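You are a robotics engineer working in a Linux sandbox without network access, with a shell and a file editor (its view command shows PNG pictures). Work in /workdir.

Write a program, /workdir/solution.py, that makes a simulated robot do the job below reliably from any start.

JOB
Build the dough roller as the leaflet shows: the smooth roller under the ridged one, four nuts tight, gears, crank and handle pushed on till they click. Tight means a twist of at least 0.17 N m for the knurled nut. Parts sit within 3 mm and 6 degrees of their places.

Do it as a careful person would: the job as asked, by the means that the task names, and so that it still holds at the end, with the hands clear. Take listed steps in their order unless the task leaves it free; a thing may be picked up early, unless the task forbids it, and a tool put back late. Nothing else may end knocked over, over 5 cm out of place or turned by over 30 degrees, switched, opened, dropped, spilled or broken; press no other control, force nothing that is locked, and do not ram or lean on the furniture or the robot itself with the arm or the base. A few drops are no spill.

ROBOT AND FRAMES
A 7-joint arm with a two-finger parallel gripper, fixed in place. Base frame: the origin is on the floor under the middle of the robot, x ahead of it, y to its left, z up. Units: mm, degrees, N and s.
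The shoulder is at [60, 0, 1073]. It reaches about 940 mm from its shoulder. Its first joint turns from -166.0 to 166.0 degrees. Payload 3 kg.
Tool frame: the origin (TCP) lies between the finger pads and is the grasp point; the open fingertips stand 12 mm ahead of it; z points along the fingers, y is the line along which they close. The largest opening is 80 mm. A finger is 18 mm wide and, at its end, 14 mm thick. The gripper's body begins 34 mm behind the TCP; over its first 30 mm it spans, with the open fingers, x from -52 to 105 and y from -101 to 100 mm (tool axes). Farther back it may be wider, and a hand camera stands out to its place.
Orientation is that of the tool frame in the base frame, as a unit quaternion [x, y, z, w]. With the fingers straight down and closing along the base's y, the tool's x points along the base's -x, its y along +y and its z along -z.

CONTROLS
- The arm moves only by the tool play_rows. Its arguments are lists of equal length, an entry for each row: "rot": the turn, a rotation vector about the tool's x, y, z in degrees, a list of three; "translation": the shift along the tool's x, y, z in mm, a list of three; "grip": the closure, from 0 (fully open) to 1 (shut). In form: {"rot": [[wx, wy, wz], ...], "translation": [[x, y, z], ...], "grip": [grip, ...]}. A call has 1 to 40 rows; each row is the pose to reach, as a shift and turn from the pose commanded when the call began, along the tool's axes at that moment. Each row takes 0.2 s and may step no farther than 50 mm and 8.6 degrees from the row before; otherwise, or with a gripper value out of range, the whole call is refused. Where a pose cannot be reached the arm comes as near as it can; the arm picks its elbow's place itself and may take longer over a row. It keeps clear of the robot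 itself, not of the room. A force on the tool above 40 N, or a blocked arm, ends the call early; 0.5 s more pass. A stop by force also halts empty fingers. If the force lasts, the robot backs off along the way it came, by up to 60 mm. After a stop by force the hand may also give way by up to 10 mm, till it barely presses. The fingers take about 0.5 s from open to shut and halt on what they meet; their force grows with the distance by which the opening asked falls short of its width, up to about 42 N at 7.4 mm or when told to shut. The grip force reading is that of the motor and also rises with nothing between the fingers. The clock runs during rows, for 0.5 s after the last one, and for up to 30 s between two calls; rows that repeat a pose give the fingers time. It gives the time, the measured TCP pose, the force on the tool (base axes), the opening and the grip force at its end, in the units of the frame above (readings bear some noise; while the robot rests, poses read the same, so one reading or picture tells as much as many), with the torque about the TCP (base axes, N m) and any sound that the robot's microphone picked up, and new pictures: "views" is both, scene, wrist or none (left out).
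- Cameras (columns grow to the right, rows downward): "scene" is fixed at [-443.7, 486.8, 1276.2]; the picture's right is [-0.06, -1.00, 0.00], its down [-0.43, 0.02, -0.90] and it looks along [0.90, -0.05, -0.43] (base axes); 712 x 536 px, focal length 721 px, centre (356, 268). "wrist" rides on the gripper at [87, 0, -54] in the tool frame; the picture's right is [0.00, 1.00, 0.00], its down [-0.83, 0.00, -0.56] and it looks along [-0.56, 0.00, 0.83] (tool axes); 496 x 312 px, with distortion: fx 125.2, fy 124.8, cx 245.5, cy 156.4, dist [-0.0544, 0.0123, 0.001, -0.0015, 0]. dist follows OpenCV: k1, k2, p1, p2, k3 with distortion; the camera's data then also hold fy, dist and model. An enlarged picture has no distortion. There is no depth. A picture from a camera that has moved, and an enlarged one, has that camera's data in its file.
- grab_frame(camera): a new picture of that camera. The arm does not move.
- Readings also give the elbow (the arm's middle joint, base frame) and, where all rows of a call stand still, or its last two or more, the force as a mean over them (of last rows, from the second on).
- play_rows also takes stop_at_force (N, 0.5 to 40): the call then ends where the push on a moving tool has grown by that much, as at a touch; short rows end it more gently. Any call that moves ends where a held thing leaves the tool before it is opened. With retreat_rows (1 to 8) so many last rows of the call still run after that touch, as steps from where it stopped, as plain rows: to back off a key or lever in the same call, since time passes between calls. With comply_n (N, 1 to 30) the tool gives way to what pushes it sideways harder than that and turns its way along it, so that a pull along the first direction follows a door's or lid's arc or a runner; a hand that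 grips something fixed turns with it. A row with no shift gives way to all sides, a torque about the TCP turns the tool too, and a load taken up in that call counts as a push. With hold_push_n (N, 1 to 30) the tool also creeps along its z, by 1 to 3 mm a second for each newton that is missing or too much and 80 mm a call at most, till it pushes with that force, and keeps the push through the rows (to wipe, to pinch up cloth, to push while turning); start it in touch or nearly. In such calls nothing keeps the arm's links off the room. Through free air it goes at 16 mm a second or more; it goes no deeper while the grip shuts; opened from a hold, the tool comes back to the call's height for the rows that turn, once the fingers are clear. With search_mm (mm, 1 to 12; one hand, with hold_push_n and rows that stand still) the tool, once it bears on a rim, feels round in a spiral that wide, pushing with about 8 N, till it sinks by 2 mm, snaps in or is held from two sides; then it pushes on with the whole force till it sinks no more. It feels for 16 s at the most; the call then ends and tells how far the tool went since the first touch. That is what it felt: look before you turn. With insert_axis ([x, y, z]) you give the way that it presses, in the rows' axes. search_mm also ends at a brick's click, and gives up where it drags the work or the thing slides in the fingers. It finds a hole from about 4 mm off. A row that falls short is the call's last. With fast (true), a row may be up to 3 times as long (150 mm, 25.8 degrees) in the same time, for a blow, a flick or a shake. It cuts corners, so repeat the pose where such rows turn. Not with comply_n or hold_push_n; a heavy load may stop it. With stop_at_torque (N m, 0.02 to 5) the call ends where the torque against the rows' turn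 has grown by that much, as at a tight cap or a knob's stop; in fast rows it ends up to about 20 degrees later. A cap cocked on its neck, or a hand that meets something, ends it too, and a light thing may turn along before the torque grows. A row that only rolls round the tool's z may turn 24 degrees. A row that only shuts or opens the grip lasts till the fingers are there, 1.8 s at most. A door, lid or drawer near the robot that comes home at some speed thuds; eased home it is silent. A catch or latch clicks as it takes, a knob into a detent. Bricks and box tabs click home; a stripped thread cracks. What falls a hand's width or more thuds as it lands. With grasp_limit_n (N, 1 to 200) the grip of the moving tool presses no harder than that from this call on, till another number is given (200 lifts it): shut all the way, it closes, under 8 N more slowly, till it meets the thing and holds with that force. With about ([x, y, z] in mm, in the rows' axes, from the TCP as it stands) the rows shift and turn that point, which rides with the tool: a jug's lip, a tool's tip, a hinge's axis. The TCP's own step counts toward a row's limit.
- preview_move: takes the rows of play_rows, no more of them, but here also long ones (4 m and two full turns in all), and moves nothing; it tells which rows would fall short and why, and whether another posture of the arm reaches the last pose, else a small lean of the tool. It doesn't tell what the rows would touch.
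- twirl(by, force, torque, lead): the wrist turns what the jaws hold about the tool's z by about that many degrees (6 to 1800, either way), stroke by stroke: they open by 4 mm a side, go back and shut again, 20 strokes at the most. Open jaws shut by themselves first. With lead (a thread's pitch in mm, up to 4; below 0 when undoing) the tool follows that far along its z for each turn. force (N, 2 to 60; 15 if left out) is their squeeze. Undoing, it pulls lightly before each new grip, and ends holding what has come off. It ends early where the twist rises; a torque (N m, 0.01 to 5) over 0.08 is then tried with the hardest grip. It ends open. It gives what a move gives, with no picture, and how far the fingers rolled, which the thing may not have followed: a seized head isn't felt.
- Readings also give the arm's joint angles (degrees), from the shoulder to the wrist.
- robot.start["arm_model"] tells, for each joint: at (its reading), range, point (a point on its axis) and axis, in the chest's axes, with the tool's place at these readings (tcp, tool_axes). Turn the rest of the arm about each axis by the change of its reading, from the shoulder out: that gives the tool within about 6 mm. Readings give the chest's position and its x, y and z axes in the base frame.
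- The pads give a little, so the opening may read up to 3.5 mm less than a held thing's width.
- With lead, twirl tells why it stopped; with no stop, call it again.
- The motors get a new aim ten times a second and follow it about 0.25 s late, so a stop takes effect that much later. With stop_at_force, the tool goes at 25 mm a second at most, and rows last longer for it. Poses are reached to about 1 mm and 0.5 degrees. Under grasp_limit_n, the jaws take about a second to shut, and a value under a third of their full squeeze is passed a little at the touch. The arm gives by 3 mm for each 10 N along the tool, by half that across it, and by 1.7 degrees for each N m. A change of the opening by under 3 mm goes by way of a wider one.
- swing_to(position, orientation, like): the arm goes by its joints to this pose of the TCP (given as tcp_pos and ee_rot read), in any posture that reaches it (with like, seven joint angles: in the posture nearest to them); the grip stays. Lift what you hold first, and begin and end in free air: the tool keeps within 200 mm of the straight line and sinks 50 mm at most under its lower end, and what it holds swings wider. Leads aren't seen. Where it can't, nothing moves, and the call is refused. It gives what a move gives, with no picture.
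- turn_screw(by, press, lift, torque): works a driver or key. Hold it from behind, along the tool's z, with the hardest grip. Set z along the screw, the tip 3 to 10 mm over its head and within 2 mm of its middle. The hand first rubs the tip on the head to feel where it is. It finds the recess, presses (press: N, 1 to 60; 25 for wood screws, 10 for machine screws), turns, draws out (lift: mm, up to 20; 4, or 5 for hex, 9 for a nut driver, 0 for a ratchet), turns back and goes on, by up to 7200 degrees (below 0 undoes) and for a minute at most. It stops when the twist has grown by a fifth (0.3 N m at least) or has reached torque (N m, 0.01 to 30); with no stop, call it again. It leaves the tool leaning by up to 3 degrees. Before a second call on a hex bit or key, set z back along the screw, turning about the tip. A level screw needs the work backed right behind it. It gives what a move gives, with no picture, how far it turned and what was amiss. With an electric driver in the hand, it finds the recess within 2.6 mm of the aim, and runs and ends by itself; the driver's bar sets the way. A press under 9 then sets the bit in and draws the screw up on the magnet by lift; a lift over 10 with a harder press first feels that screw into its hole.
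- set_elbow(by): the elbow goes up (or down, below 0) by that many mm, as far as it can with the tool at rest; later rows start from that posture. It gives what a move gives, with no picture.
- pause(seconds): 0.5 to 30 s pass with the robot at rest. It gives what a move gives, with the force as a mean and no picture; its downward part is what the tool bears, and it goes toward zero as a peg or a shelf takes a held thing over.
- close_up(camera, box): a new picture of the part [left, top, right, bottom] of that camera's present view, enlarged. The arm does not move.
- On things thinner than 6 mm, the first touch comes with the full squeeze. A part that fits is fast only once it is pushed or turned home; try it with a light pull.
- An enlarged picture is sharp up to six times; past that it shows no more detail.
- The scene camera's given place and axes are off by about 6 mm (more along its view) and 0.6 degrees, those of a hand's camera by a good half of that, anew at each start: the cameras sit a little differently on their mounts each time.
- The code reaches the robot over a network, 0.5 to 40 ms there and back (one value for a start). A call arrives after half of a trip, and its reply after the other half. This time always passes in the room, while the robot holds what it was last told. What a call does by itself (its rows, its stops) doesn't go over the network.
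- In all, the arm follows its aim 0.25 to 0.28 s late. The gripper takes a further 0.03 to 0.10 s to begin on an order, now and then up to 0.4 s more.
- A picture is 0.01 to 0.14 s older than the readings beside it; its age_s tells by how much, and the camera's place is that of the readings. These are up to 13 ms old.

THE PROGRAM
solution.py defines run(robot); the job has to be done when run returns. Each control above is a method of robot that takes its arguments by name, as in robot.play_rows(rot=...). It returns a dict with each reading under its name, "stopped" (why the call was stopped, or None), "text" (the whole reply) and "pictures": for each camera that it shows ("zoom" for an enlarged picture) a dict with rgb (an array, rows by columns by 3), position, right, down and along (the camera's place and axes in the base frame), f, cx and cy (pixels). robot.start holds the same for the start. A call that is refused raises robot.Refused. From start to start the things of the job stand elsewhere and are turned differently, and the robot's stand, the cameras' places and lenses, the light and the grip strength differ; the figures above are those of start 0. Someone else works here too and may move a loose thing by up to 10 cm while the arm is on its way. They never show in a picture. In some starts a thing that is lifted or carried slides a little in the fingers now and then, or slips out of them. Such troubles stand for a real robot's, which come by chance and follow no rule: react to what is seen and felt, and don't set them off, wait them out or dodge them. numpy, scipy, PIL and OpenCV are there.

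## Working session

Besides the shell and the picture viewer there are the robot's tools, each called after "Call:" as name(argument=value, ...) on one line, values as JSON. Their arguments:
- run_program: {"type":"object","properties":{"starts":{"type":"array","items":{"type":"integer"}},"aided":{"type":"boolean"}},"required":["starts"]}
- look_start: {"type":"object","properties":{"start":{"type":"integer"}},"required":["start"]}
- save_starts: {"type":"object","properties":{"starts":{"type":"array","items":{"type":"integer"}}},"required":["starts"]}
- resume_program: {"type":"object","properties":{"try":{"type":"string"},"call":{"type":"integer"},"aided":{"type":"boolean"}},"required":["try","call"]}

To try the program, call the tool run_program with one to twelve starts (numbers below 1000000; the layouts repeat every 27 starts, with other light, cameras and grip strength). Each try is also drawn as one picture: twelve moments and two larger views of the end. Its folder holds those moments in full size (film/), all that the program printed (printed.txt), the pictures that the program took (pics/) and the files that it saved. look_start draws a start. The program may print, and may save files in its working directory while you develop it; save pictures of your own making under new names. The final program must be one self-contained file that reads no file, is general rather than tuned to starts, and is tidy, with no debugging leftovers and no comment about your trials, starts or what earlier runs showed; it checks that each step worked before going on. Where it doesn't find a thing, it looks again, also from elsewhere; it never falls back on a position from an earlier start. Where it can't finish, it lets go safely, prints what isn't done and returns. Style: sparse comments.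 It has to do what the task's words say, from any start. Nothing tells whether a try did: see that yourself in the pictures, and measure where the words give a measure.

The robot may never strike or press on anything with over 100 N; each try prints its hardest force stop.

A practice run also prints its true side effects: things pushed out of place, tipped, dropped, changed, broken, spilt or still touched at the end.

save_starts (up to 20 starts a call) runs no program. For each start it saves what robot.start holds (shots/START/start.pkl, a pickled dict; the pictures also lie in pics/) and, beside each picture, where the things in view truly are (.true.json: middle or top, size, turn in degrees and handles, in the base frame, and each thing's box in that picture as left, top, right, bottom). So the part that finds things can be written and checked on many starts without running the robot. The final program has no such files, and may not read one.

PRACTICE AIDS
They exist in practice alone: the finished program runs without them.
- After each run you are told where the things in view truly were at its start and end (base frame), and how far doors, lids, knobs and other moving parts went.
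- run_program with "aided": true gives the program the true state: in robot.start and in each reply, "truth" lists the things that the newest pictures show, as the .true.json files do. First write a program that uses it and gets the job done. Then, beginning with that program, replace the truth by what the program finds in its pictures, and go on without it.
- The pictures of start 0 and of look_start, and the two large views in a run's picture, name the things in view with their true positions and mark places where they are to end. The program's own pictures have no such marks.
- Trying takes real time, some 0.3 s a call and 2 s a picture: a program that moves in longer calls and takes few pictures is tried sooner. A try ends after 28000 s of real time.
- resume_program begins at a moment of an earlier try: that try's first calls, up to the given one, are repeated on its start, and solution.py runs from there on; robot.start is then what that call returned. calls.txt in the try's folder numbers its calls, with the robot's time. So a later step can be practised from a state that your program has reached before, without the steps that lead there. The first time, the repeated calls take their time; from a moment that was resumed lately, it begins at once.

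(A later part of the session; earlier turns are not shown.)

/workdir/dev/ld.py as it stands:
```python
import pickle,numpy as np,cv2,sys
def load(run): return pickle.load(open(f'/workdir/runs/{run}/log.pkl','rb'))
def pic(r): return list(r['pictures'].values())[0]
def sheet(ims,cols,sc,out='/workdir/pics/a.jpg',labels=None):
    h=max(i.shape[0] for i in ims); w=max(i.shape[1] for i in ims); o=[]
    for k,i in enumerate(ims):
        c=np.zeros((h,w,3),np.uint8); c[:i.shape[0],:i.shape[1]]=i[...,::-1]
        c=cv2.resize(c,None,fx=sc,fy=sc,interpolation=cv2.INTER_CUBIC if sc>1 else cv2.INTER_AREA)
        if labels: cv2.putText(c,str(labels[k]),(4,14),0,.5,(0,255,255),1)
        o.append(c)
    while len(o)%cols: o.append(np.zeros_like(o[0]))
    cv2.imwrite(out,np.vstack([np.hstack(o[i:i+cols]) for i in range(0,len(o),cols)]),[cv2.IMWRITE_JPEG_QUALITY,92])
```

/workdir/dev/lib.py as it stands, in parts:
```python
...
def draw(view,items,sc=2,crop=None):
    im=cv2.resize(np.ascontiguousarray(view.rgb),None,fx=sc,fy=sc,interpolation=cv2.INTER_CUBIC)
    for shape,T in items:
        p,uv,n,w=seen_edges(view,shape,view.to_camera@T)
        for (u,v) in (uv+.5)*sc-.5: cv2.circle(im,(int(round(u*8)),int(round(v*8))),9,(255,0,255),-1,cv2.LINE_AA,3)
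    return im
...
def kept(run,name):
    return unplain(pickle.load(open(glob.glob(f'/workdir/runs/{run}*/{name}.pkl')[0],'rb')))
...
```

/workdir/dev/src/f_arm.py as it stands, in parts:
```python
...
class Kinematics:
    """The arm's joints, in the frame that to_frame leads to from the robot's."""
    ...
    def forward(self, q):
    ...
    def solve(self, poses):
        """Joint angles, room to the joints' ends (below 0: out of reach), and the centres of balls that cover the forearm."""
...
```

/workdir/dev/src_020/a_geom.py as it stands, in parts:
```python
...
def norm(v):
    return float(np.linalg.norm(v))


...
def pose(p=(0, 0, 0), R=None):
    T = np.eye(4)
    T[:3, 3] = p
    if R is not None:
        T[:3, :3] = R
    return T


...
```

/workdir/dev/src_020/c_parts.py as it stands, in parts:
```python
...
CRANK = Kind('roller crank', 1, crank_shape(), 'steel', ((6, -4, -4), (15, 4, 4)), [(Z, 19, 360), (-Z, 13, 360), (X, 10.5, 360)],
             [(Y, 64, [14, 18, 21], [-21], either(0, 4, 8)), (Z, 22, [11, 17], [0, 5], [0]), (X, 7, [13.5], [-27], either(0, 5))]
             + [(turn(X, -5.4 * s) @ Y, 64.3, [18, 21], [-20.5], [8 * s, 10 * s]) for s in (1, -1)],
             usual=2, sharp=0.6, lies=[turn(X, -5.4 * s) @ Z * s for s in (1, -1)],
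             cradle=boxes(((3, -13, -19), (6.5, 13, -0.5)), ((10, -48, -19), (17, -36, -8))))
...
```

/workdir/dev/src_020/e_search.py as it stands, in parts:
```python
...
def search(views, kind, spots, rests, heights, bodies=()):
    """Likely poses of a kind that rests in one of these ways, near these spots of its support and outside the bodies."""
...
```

View /workdir/runs/020_start29/film.png

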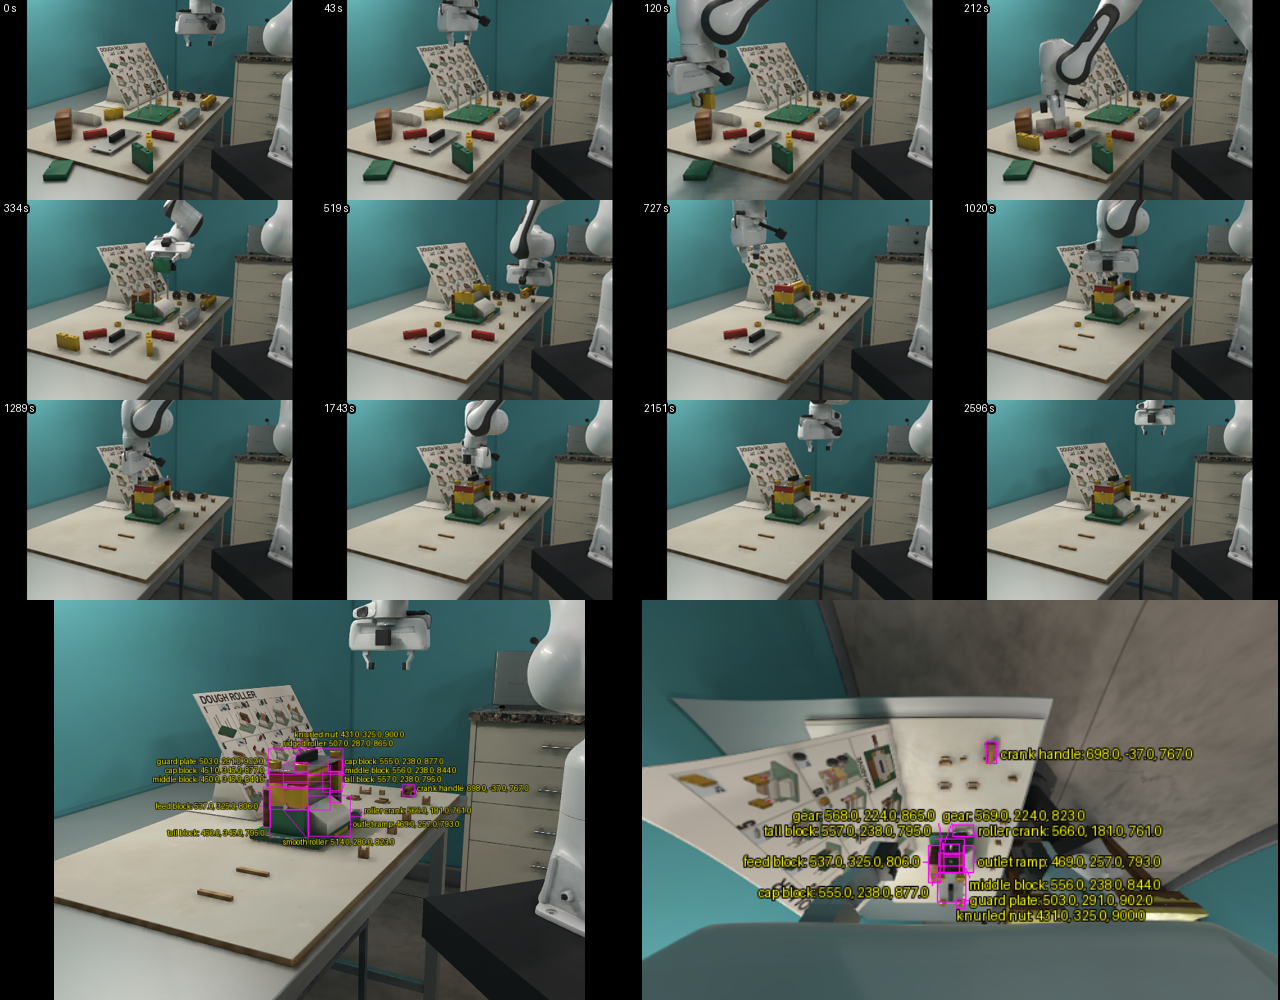

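```bash
cd /workdir/dev; cat > t41.py <<'E'
from lib import *
import re,ast
st=pickle.load(open('/workdir/shots/2/start.pkl','rb'))
K=Kinematics(st,np.eye(4))
rows=[]
for f in sorted(glob.glob('/workdir/runs/0[12][04568]_*/texts.txt')):
    if int(f.split('/')[-2][:3])<14: continue
    txt=open(f).read()
    for blk in txt.split('\n#'):
        m=re.search(r'tcp_pos: (\[.*?\])\nee_rot: (\[.*?\]).*?joint angles: (\[.*?\])',blk,re.S)
        if m:
            p,r,q=(ast.literal_eval(x) for x in m.groups())
            rows.append((f.split('/')[-2],blk.split()[0],pose(p,Rotation.from_quat(r).as_matrix()),np.array(q),'leant' in blk))
rows=[r for r in rows if r[2][2,3]<752+140]
T=np.array([r[2] for r in rows]); Q=np.array([r[3] for r in rows])
q,slack,fore=K.solve(T)
_,_,pts,ax=K.forward(Q)
dev=np.linalg.norm(fore[:,0]-pts[:,5],axis=1)
pickle.dump((rows,q,fore,pts,ax),open('/tmp/w.pkl','wb'))
print(len(rows))
for lo,hi in ((-35,-20),(-20,-10),(-10,0),(0,10),(10,20),(20,30),(30,45),(45,60),(60,90),(90,180)):
    m=(q[:,5]>=lo)&(q[:,5]<hi)&(slack>0)
    if m.any(): print(lo,hi,m.sum(),np.percentile(dev[m],[50,90,99,100]), np.percentile((fore[:,0,2]-pts[:,5,2])[m],[50,90,99,100]))
for i,r in enumerate(rows):
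    if r[4]: print(r[0],r[1],r[3],q[i],dev[i])
E
python t41.py
```

```text
9562
-35 -20 22 [ 54.96 115.98 119.26 119.32] [-27.12   6.29   7.85   7.95]
-20 -10 53 [ 56.58  97.51 110.75 111.58] [-24.04   7.77  13.55  13.72]
-10 0 111 [48.36 65.62 79.41 88.67] [-0.43 25.61 28.81 31.53]
0 10 173 [15.54 45.44 67.06 72.95] [ 0.01  4.39 26.01 36.48]
10 20 963 [13.41 30.06 40.93 46.21] [ 0.07  1.51  8.59 10.78]
20 30 2198 [ 12.49  25.19  34.07 127.86] [ 0.1   0.68  8.38 88.05]
30 45 2638 [ 7.5  18.52 25.69 29.43] [ 0.1   0.73  6.92 11.87]
45 60 2083 [ 6.76 15.51 21.77 26.34] [0.24 3.4  7.17 9.1 ]
60 90 1251 [ 6.31 12.75 18.69 32.21] [ 0.09  3.11  4.84 19.97]
90 180 65 [ 6.05 13.73 14.32 14.61] [-0.41  1.13  2.02  2.29]
014_start1 241 [  43.2   66.4    4.4   66.4  -63.     4.2 -120.1] [  57.12   65.75  -10.63   73.62   -8.09   -3.54 -159.65] 59.61934905570589
015_start7 976 [ 64.8  53.1 -46.5 107.9 -40.1  24.  118.5] [ 53.01  46.04 -33.2  105.9  -57.88  31.66 119.  ] 15.496670392628321
015_start7 977 [ 71.8  51.1 -53.9 111.4 -29.8  23.5 108.2] [ 46.68  37.15 -25.38 107.75 -63.4   38.02 119.  ] 28.291051902921485
018_start18 791 [ 18.7  53.4   1.6  79.9 -44.1  47.8 -85.7] [ 27.37  53.79 -10.03  80.71 -32.41  44.17 -90.76] 7.290046872833489
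018_start18 792 [ 18.4  49.3   2.8  80.  -42.5  51.5 -88.5] [ 27.15  49.52  -9.02  80.78 -32.    48.07 -93.11] 7.002248142113253
020_start29 88 [  45.4   43.1   -0.3  106.8  -78.1   -0.7 -101.9] [  60.39   42.26   -8.67  117.2    -7.38   -9.31 -162.28] 88.66881173464168
020_start29 89 [  37.6   36.3    8.9  112.2  -68.7    4.2 -114.4] [  59.51   35.     -8.24  119.82   -9.19   -4.72 -162.02] 70.59139058227768
```

```bash
cd /workdir/runs; for f in 01[4-9]_*/log.txt 020_*/log.txt; do grep -H "pop" $f | cut -c1-150; done; echo; for d in 01[68]_* 020_*; do awk -v d=$d '/STEP roller crank/{on=1} /STEP crank handle/{on=0} on&&/heard: snap/{print d, $0}' $d/log.txt | sed -E 's/  +/ /g' | cut -c1-130; done
```

```text
020_start29/log.txt:[789 1891 1815] released 69.50 [ 0.05 -0.05 -0.1 ] heard: pop

016_start13 [501 1557 2921] at [ 0.32 -0.3 -0.15] 0.34 [ 2.84 -1.9 -1.61] heard: snap
016_start15 [564 1832 3327] push 8 [-1.5 -0.46 -0.14] [1.49 0.36 0.5 ] 63.10 heard: snap | stopped in row 5: the force on the tool
016_start16 [452 1442 2751] at [-0.49 -0.13 -0.28] 0.29 [ 1.58 0.2 -0.92] heard: snap
018_start10 [868 1930 5161] at [-0.59 0.2 -0.14] 0.18 [ 0.79 0.14 -2.87] heard: snap
018_start12 [873 1864 4593] at [-0.91 -0.33 -0.15] 0.24 [ 1.51 0.05 -0.76] heard: snap
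018_start15 [948 2148 5194] push 8 [-0.75 0.14 -0.77] [ 1.98 0.42 -0.7 ] 63.30 heard: snap | stopped in row 4: the force on the to
018_start18 [856 2065 4497] at [-0.92 -0.48 0. ] 0.60 [ 5.04 2.79 -1.34] heard: snap | hardest press of base, trunk or arm so far:
018_start4 [1020 2095 5436] push 8 [-1.21 -0.77 -1.01] [ 1.27 -0.57 -0.8 ] 63.20 heard: snap | stopped in row 3: the force on the 
020_start10 [728 1700 1700] push 8 [-1.21 -0.46 -0.56] [ 1.42 -2.97 0.9 ] 63.20 heard: snap | stopped in row 6: the force on the t
020_start11 [1106 2416 2232] at [ 0.99 -0.68 -0.2 ] 0.21 [ 6.21 -1.73 -3.42] heard: snap
020_start17 [780 1727 1776] push 8 [-1.24 -1.32 -0.78] [ 0.99 -1.84 -1.2 ] 63.20 heard: snap | stopped in row 6: the force on the 
020_start18 [916 1973 1965] push 8 [-1.69 -1.5 0.87] [ 0.21 -0.35 0.1 ] 63.00 heard: snap | stopped in row 8: the force on the too
020_start29 [788 1889 1813] at [-0.03 -1.25 0.2 ] 0.37 [ 2.91 -3.99 -0.19] heard: snap
020_start36 [752 1703 1614] at [-1.47 0.1 -0.78] 0.23 [ 2.4 -1.75 -0.67] heard: snap
020_start41 [1873 3058 3470] at [-0.03 -0.1 0.52] 0.54 [ 5.83 -2.04 -2.09] heard: snap
020_start7 [587 1538 1529] at [-0.66 -2.1 -0.56] 0.29 [ 5.58 -2.74 -2.39] heard: snap
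```

```bash
cd /workdir/dev; cat > t42.py <<'E'
from lib import *
d=kept('020_start29','exam806')
print(d['T'],[b[0] for b in d['bodies']])
ims=[draw(v,[(CRANK.shape,d['T'])],2) for v in d['views']+d['close']]
sheet(ims,3,0.55)
E
python t42.py
```

```text
[[  0.97   0.24   0.02 105.68]
 [  0.24  -0.97  -0.09 -60.41]
 [ -0.     0.09  -1.    10.94]
 [  0.     0.     0.     1.  ]] ['BASE', 'EASEL', 'crank handle/c', 'smooth roller/c', 'ridged roller/c', 'guard plate/c', 'gear/c', 'gear/c', 'roller crank/c', 'feed block', 'ridged roller', 'guard plate', 'tall block', 'tall block', 'middle block', 'cap block', 'gear', 'gear', 'knurled nut', 'knurled nut', 'knurled nut', 'knurled nut', 'crank handle', 'middle block', 'outlet ramp', 'smooth roller', 'cap block']
```

View /workdir/pics/a.jpg

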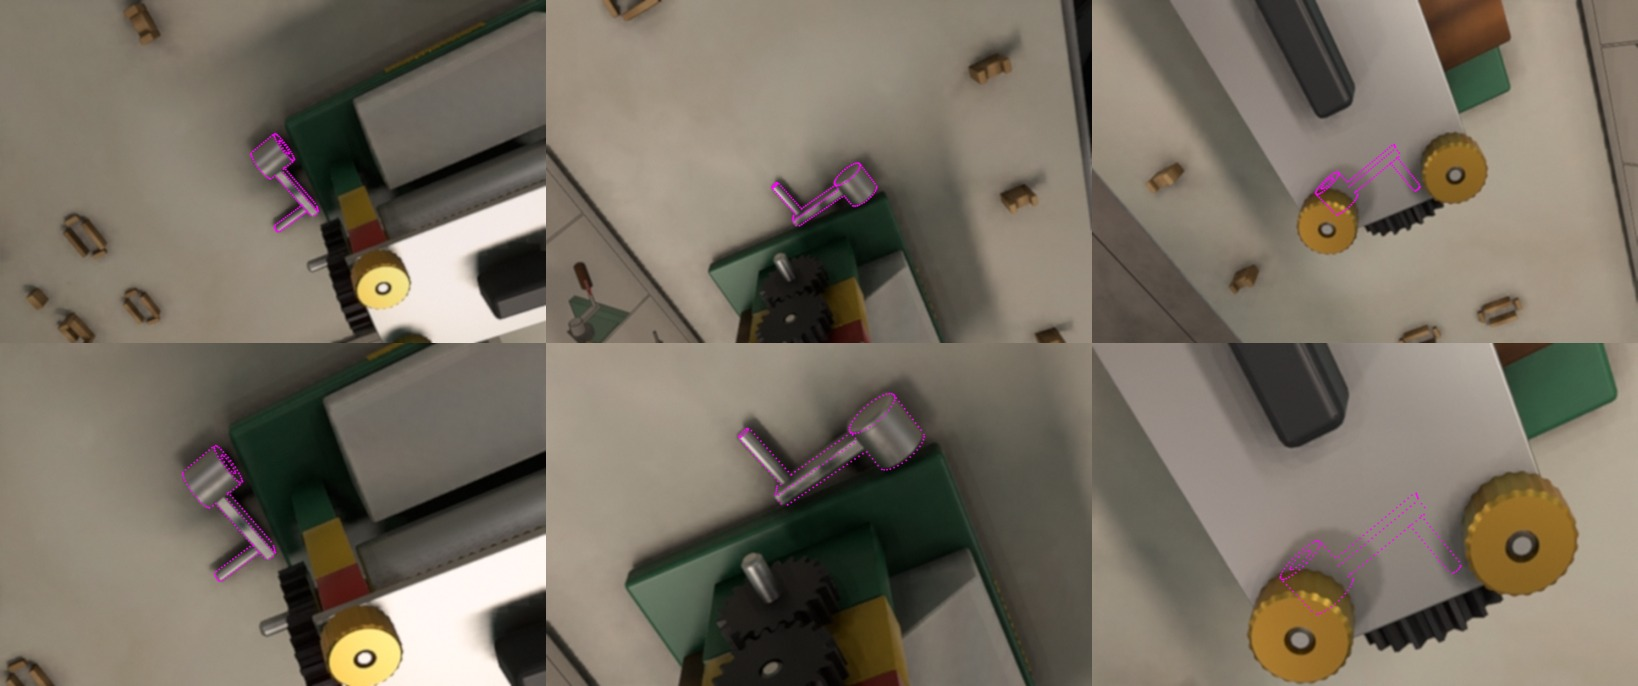

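```bash
cd /workdir/dev; cat ed.py; cat mock.py; sed -n 1,200p src/d_view.py
```

```text
def sub(f,a,b):
    f='/workdir/dev/'+f; s=open(f).read(); assert s.count(a)==1,(f,a,s.count(a)); open(f,'w').write(s.replace(a,b))
def cut(f,a,b,new):
    f='/workdir/dev/'+f; s=open(f).read(); i=s.index(a); j=s.index(b,i) if b else len(s); open(f,'w').write(s[:i]+new+s[j:])
import sys,pickle,time,glob,traceback
from lib import *
import lib
G_=vars(lib)
run_name=sys.argv[1]; verbose=len(sys.argv)>2
s=int(run_name.split('start')[-1])
start=pickle.load(open(f'/workdir/shots/{s}/start.pkl','rb'))
things=pickle.load(open(f'/tmp/things_{run_name}.pkl','rb'))
d=pickle.load(open(f'/workdir/runs/{run_name}/survey.pkl','rb')); frame=d.get('kit',d.get('frame'))
_state={'calls':0,'time':0.0}
def _fmt(a):
    if isinstance(a,(float,np.floating)): return '%.2f'%a
    if isinstance(a,(tuple,list)): return '('+' '.join(map(_fmt,a))+')'
    return str(a)
def note(*a):
    if verbose or a[0] in('hemmed','TROUBLE','swing','elbow','COLLIDE','SLOW') or (a[0]=='plan' and not a[2]): print('[%d %.0f]'%(_state['calls'],_state['time']),*map(_fmt,a))
def desc(c):
    t=c.tool
    return 'c%.1f tilt%.0f lean(%+.1f %+.1f) spin%.0f z%.0f op%.0f sh%.0f |'%(c.cost,angle(t[:3,2],-Z),t[0,2],t[1,2],spin_of(t),t[2,3],c.opening,c.short)
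G_.update(_state=_state,note=note,desc=desc,show=lambda *a:None,tail=lambda a:'',DEV={'variant':0,'skip':()},dev_steps=lambda s:s,spoil=lambda k,g:g,probe=lambda *a:False)
class Refused(Exception): pass
class Robot:
    Refused=Refused
    def __init__(s):
        s.start=start; s.T=pose(start['tcp_pos'],Rotation.from_quat(start['ee_rot']).as_matrix()); s.w=80; s.next=0; s.b=None; s.cpu=time.process_time(); s.target=None; s.q=np.array(start['joint angles'])
    def reply(s,stopped=None,text=''):
        _state['calls']+=1
        dt=time.process_time()-s.cpu
        if dt>8: note('SLOW',dt)
        _state['time']+=min(dt,30)
        a=s.b.arm; q,room,_=a.kinematics.solve(a.to_frame@s.T); s.q=q[0]
        if room[0]<0: note('COLLIDE','out of reach',room[0],(a.to_frame@s.T)[:3,3])
        s.cpu=time.process_time()
        return {'time_s':_state['time'],'tcp_pos':s.T[:3,3].tolist(),'ee_rot':Rotation.from_matrix(s.T[:3,:3]).as_quat().tolist(),'grip_width':s.w,'wrist_force':[0,0,0],'moment':[0,0,0],'joint angles':s.q.tolist(),'stopped':stopped,'text':text,"joints allow a turn about the tool's z of":[121-s.q[6],-100]}
    def play_rows(s,rot,translation,grip,**o):
        t0=time.process_time()
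        assert 1<=len(rot)<=40
        P=[s.T@pose(t,turn(r)) for r,t in zip(rot,translation)]
        for A,B in zip([s.T]+P,P):
            D=inv(A)@B; rv=rotvec(D)
            if norm(D[:3,3])>50 or (norm(rv)>8.6 and not(norm(rv[:2])<1e-3 and norm(rv)<24)): raise Refused('row %s %s'%(D[:3,3],rv))
        b=s.b; a=b.arm
        w=max(80*(1-grip[-1]),s.next if grip[-1]==1 else 0)
        if b.world.things:
            K=np.array([a.to_frame@T for T in P]); pts=b.world.points(b.held,s.target)
            r=hand_room(pts,K,w,w).min()
            if r<0.3 and 'stop_at_force' not in o and s.stop is None and traceback.extract_stack()[-4].name!='set_down': note('COLLIDE','hand',r,K[-1][:3,3],[f.name for f in traceback.extract_stack()[-7:-1]])
            if b.held and not any(f.name in('advance','start_nut','click_on','pick','set_down') for f in traceback.extract_stack()):
                r=load_room(pts,K@inv(b.G),b.held.shape).min()
                if r<2: note('COLLIDE','load',b.held.kind.name,r,K[-1][:3,3],[f.name for f in traceback.extract_stack()[-7:-1]])
        s.w=w+(0.1*(_state['calls']%16) if any(f.name=='cinch' for f in traceback.extract_stack()) else 0); _state['time']+=0.5+0.2*len(P)
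        s.T=P[-1]; stopped=None; text=''
        if b.held and 'stop_at_force' in o and s.stop is not None:
            goal,way=s.stop; left=((a.to_frame@s.T)[:3,3]-goal[:3,3])@way
            if left<0: s.T=inv(a.to_frame)@shifted(a.to_frame@s.T,-left*way); stopped='force'; text='heard: snap' if o['stop_at_force']>7 else ''
        s.cpu+=time.process_time()-t0
        return s.reply(stopped,text)
    stop=None
    def twirl(s,**k):
        a=s.b.arm; T=a.to_frame@s.T; T[2,3]=max(T[2,3]-5,156); s.T=inv(a.to_frame)@T; _state['time']+=40
        return s.reply(text='stopped: the twist at the wrist rose to the torque asked for')
    def pause(s,**k):
        _state['calls']+=1; return {'moment':[0,0,0.25]}
    def close_up(s,**k):
        _state['calls']+=1; return {'pictures':{'zoom':start['pictures']['wrist']}}
    def grab_frame(s,**k): return {'pictures':{'wrist':start['pictures']['wrist']}}
R=Robot()
def calibrate(arm): arm.rebase(frame)
def update(world,views,spots,heights=(0,-10),thorough=False):
    if not world.things:
        for n,T in things:
            k=[k for k in KINDS if k.name==n][0]
            world.things.append(Thing(k,T)); world.things[-1].untouched=True; world.note_cradle(world.things[-1])
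def best_fit(terms,loose,*a,**k):
    for v,sh,f in terms: f(np.zeros(len(loose)))
    return Fit(np.zeros(len(loose)),0.9,0.3,100,np.zeros(len(loose)))
G_.update(calibrate=calibrate,update=update,best_fit=best_fit,colour_score=lambda *a:[1.0],right_way_round=lambda v,k,T,t=0:(T,t))
def wrap_method(cls,name,before,after=None):
    f=getattr(cls,name)
    def g(self,*a,**k):
        before(self,*a)
        try: return f(self,*a,**k)
        finally:
            if after: after()
    setattr(cls,name,g)
def b1(self,thing,choice): R.next=choice.width-0.7; R.target=thing
wrap_method(Handler,'pick',b1)
def b2(self,seat,goal,*a): R.stop=(goal,seat.way)
def a2(): R.stop=None
wrap_method(Builder,'start_nut',lambda self,goal:setattr(R,'stop',(shifted(goal,THREAD*Z),Z)),a2); wrap_method(Builder,'click_on',b2,a2)
wrap_method(Builder,'__init__',lambda self,r:setattr(R,'b',self))
t=time.time(); lib.run(R); print(run_name,'calls',_state['calls'],'time %.0f'%_state['time'],'real %.0f'%(time.time()-t),'built',len(R.b.world.built()))
# ---------------------------------------------------------------- pictures


class View:
    """A picture with its camera; mount corrects the camera's given place."""

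    def __init__(self, picture, mount=None, blockers=(), cast=None, to_frame=np.eye(4)):
        self.rgb = np.asarray(picture['rgb'])[..., :3]
        self.height, self.width = self.rgb.shape[:2]
        axes = np.column_stack([picture[k] for k in ('right', 'down', 'along')])
        self.given = to_frame @ pose(picture['position'], Rotation.from_matrix(axes).as_matrix())
        self.focal = np.array([picture['f'], picture.get('fy', picture['f'])], float)
        self.centre = np.array([picture['cx'], picture['cy']], float) - 0.5
        self.dist = np.asarray(picture.get('dist', np.zeros(5)), float)
        self.blockers, self.cast = list(blockers), cast
        self.correct(np.eye(4) if mount is None else mount)
        self._smooth = None

    def correct(self, mount):
        self.T = self.given @ mount
        self.eye = self.T[:3, 3]
        self.to_camera = inv(self.T)

    @property
    def smooth(self):
        """Brightness and two colour differences."""
        if self._smooth is None:
            mix = np.array([[1 / 3, 1 / 3, 1 / 3], [-1.3, 0, 1.3], [-0.7, 1.4, -0.7]])
            self._smooth = cv2.GaussianBlur(cv2.transform(np.sqrt(self.rgb.astype(np.float32) + 8) * 16, mix), (0, 0), 0.8)
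        return self._smooth

    def pixels(self, q):
        """Pixels of points in the camera's frame."""
        xy = q[..., :2] / np.maximum(q[..., 2:], 1.0)
        if self.dist.any():
            k1, k2, p1, p2, k3 = self.dist
            xy = np.clip(xy, -4, 4)
            x, y = xy[..., 0], xy[..., 1]
            r2 = x * x + y * y
            gain = 1 + r2 * (k1 + r2 * (k2 + r2 * k3))
            xy = np.stack([x * gain + 2 * p1 * x * y + p2 * (r2 + 2 * x * x),
                           y * gain + p1 * (r2 + 2 * y * y) + 2 * p2 * x * y], -1)
        return xy * self.focal + self.centre

    def project(self, points):
        return self.pixels(apply(self.to_camera, points))

    def inside(self, uv, margin=3):
        return ((uv > margin) & (uv < np.array([self.width, self.height]) - 1 - margin)).all(-1)

    def rays(self, uv):
        K = np.array([[self.focal[0], 0, self.centre[0]], [0, self.focal[1], self.centre[1]], [0, 0, 1]])
        xy = cv2.undistortPointsIter(np.asarray(uv, float).reshape(-1, 1, 2), K, self.dist, None, None,
                                     (cv2.TERM_CRITERIA_COUNT, 25, 0)).reshape(-1, 2)
        return unit(np.column_stack([xy, np.ones(len(xy))]) @ self.T[:3, :3].T)

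    def blocked(self, points, count=None):
        hidden = np.zeros(len(points), bool)
        for shape, T, grow in self.blockers[:count]:
            back = inv(T)
            hidden |= shape.hides(apply(back, self.eye), apply(back, points), grow)
        return hidden

    def sample(self, image, uv):
        uv = uv.astype(np.float32)
        flat = uv.reshape(len(uv), -1, 2)
        out = cv2.remap(image, flat[..., 0], flat[..., 1], cv2.INTER_LINEAR, borderMode=cv2.BORDER_REPLICATE)
        return out.reshape(uv.shape[:-1] + image.shape[2:])

    def find_edges(self, uv, normals, reach):
        """Offset along each normal to the likeliest edge, and that edge's contrast."""
        steps = np.arange(-2 * int(reach + 3), 2 * int(reach + 3) + 1) * 0.5
        along = normals[:, ::-1] * [1, -1]
        grid = (uv[:, None, None] + steps[None, :, None, None] * normals[:, None, None]
                + np.array([-1.2, 0, 1.2])[None, None, :, None] * along[:, None, None])
        profile = self.sample(self.smooth, grid).mean(2)
        slope = np.linalg.norm(profile[:, 2:] - profile[:, :-2], axis=2)
        left, mid, right = slope[:, :-2], slope[:, 1:-1], slope[:, 2:]
        at = steps[2:-2]
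        merit = np.where((mid >= left) & (mid > right), np.sqrt(mid), 0) * np.exp(-(at / reach) ** 2)
        i, best = np.arange(len(uv)), merit.argmax(1)
        l, m, r = left[i, best], mid[i, best], right[i, best]
        fine = np.clip(0.25 * (r - l) / np.maximum(2 * m - l - r, 1e-3), -0.25, 0.25)
        return at[best] + fine, np.where(merit[i, best] > 0, m, 0)


def seen_edges(view, shape, M, world=None):
    """The shape's edge points that the view shows; M takes the shape to the camera."""
    points, ways, weights = shape.outline(inv(M)[:3, 3])
    q = apply(M, points)
    uv = view.pixels(q)
    along = view.pixels(apply(M, points + 0.1 * ways)) - uv
    keep = view.inside(uv) & (q[:, 2] > 10) & (np.linalg.norm(along, axis=1) > 0.025 * view.focal[0] / np.abs(q[:, 2]))
    if view.blockers and keep.any():
        keep &= ~view.blocked(apply(view.T, q))
    return points[keep], uv[keep], unit(along[keep])[:, ::-1] * [1, -1], weights[keep]


class Fit:
    """Parameters x, the share of edges found, their spread in pixels, and how well x is fixed."""

    def __init__(self, x, share, spread, count, sigma):
        self.x, self.share, self.spread, self.count, self.sigma = x, share, spread, count, sigma


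def fit_edges(terms, loose, reaches=(4, 3, 2, 1.2, 0.8, 0.6), x0=None):
    """Fits parameters to edges. A term is (view, shape, f), where f(x) takes the shape to the camera."""
    loose = np.asarray(loose, float)
    x = np.zeros(len(loose)) if x0 is None else np.array(x0, float)
    result = Fit(x, 0.0, 9.0, 0, loose)
    for reach in reaches:
        J, e, w, prior, scale = [], [], [], [], []
        for view, shape, place in terms:
            M = place(x)
            points, uv, normals, weights = seen_edges(view, shape, M)
            if len(points) < 3:
                continue
            pixels = max(1.5, reach * view.focal[0] / np.median(apply(M, points)[:, 2]))
            offset, contrast = view.find_edges(uv, normals, min(pixels, 30))
            J.append(np.column_stack([((view.pixels(apply(place(x + d), points)) - uv) * normals).sum(1) / 0.01
                                      for d in 0.01 * np.eye(len(x))]))
            e.append(offset)
            w.append(weights * np.clip((contrast - 0.8) / 4, 0, 1))
            prior.append(weights)
            scale.append(np.full(len(uv), pixels))
        if not J:
            return result
        J = np.vstack(J)
        e, w, prior, scale = (np.concatenate(a) for a in (e, w, prior, scale))
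        dx = np.zeros(len(x))
        for width in (1.0, 0.6, 0.35, 0.35):
            robust = w / (1 + ((e - J @ dx) / np.maximum(width * scale, 0.7)) ** 2) ** 2
            H = (J.T * robust) @ J / 4 + np.diag(loose ** -2.0)
            dx = np.linalg.solve(H, J.T @ (robust * e) / 4 - x / loose ** 2)
        x = x + dx
        left = np.abs(e - J @ dx)
        near = np.clip(2.0 - left, 0, 1)
        result = Fit(x, float((w * near).sum() / prior.sum()),
                     float(np.sqrt((w * near * left ** 2).sum() / max((w * near).sum(), 1e-9))),
                     int(len(e)), np.sqrt(np.diag(np.linalg.inv(H))))
    return result


def best_fit(terms, loose, tries=0, good=0.88, **options):
    """Fits from further starting points while too few of the edges are found."""
    loose, dice = np.asarray(loose, float), np.random.default_rng(0)
    best = fit_edges(terms, loose, **options)
    for k in range(tries):
        if best.share > good:
            break
        kick = dice.normal(size=len(loose)) * loose
        x0 = best.x + kick * (dice.random(len(loose)) < 0.4) if k % 2 else kick * 0.8
        fit = fit_edges(terms, loose, x0=x0, **options)
        best = max(best, fit, key=lambda f: f.share - 0.004 * ((f.x / loose) ** 2).sum())
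    return best


def fit_pose(views, shape, T, loose=(8, 8, 8, 8, 8, 8), frame=None, **options):
    """Refines the pose T; loose gives the freedom along and about the axes of frame."""
    frame = pose(T[:3, 3]) if frame is None else frame
    within = inv(frame) @ T
    result = best_fit([(v, shape, lambda x, v=v: v.to_camera @ frame @ twist(x) @ within) for v in views], loose, **options)
    result.T = frame @ twist(result.x) @ within
    return result
```

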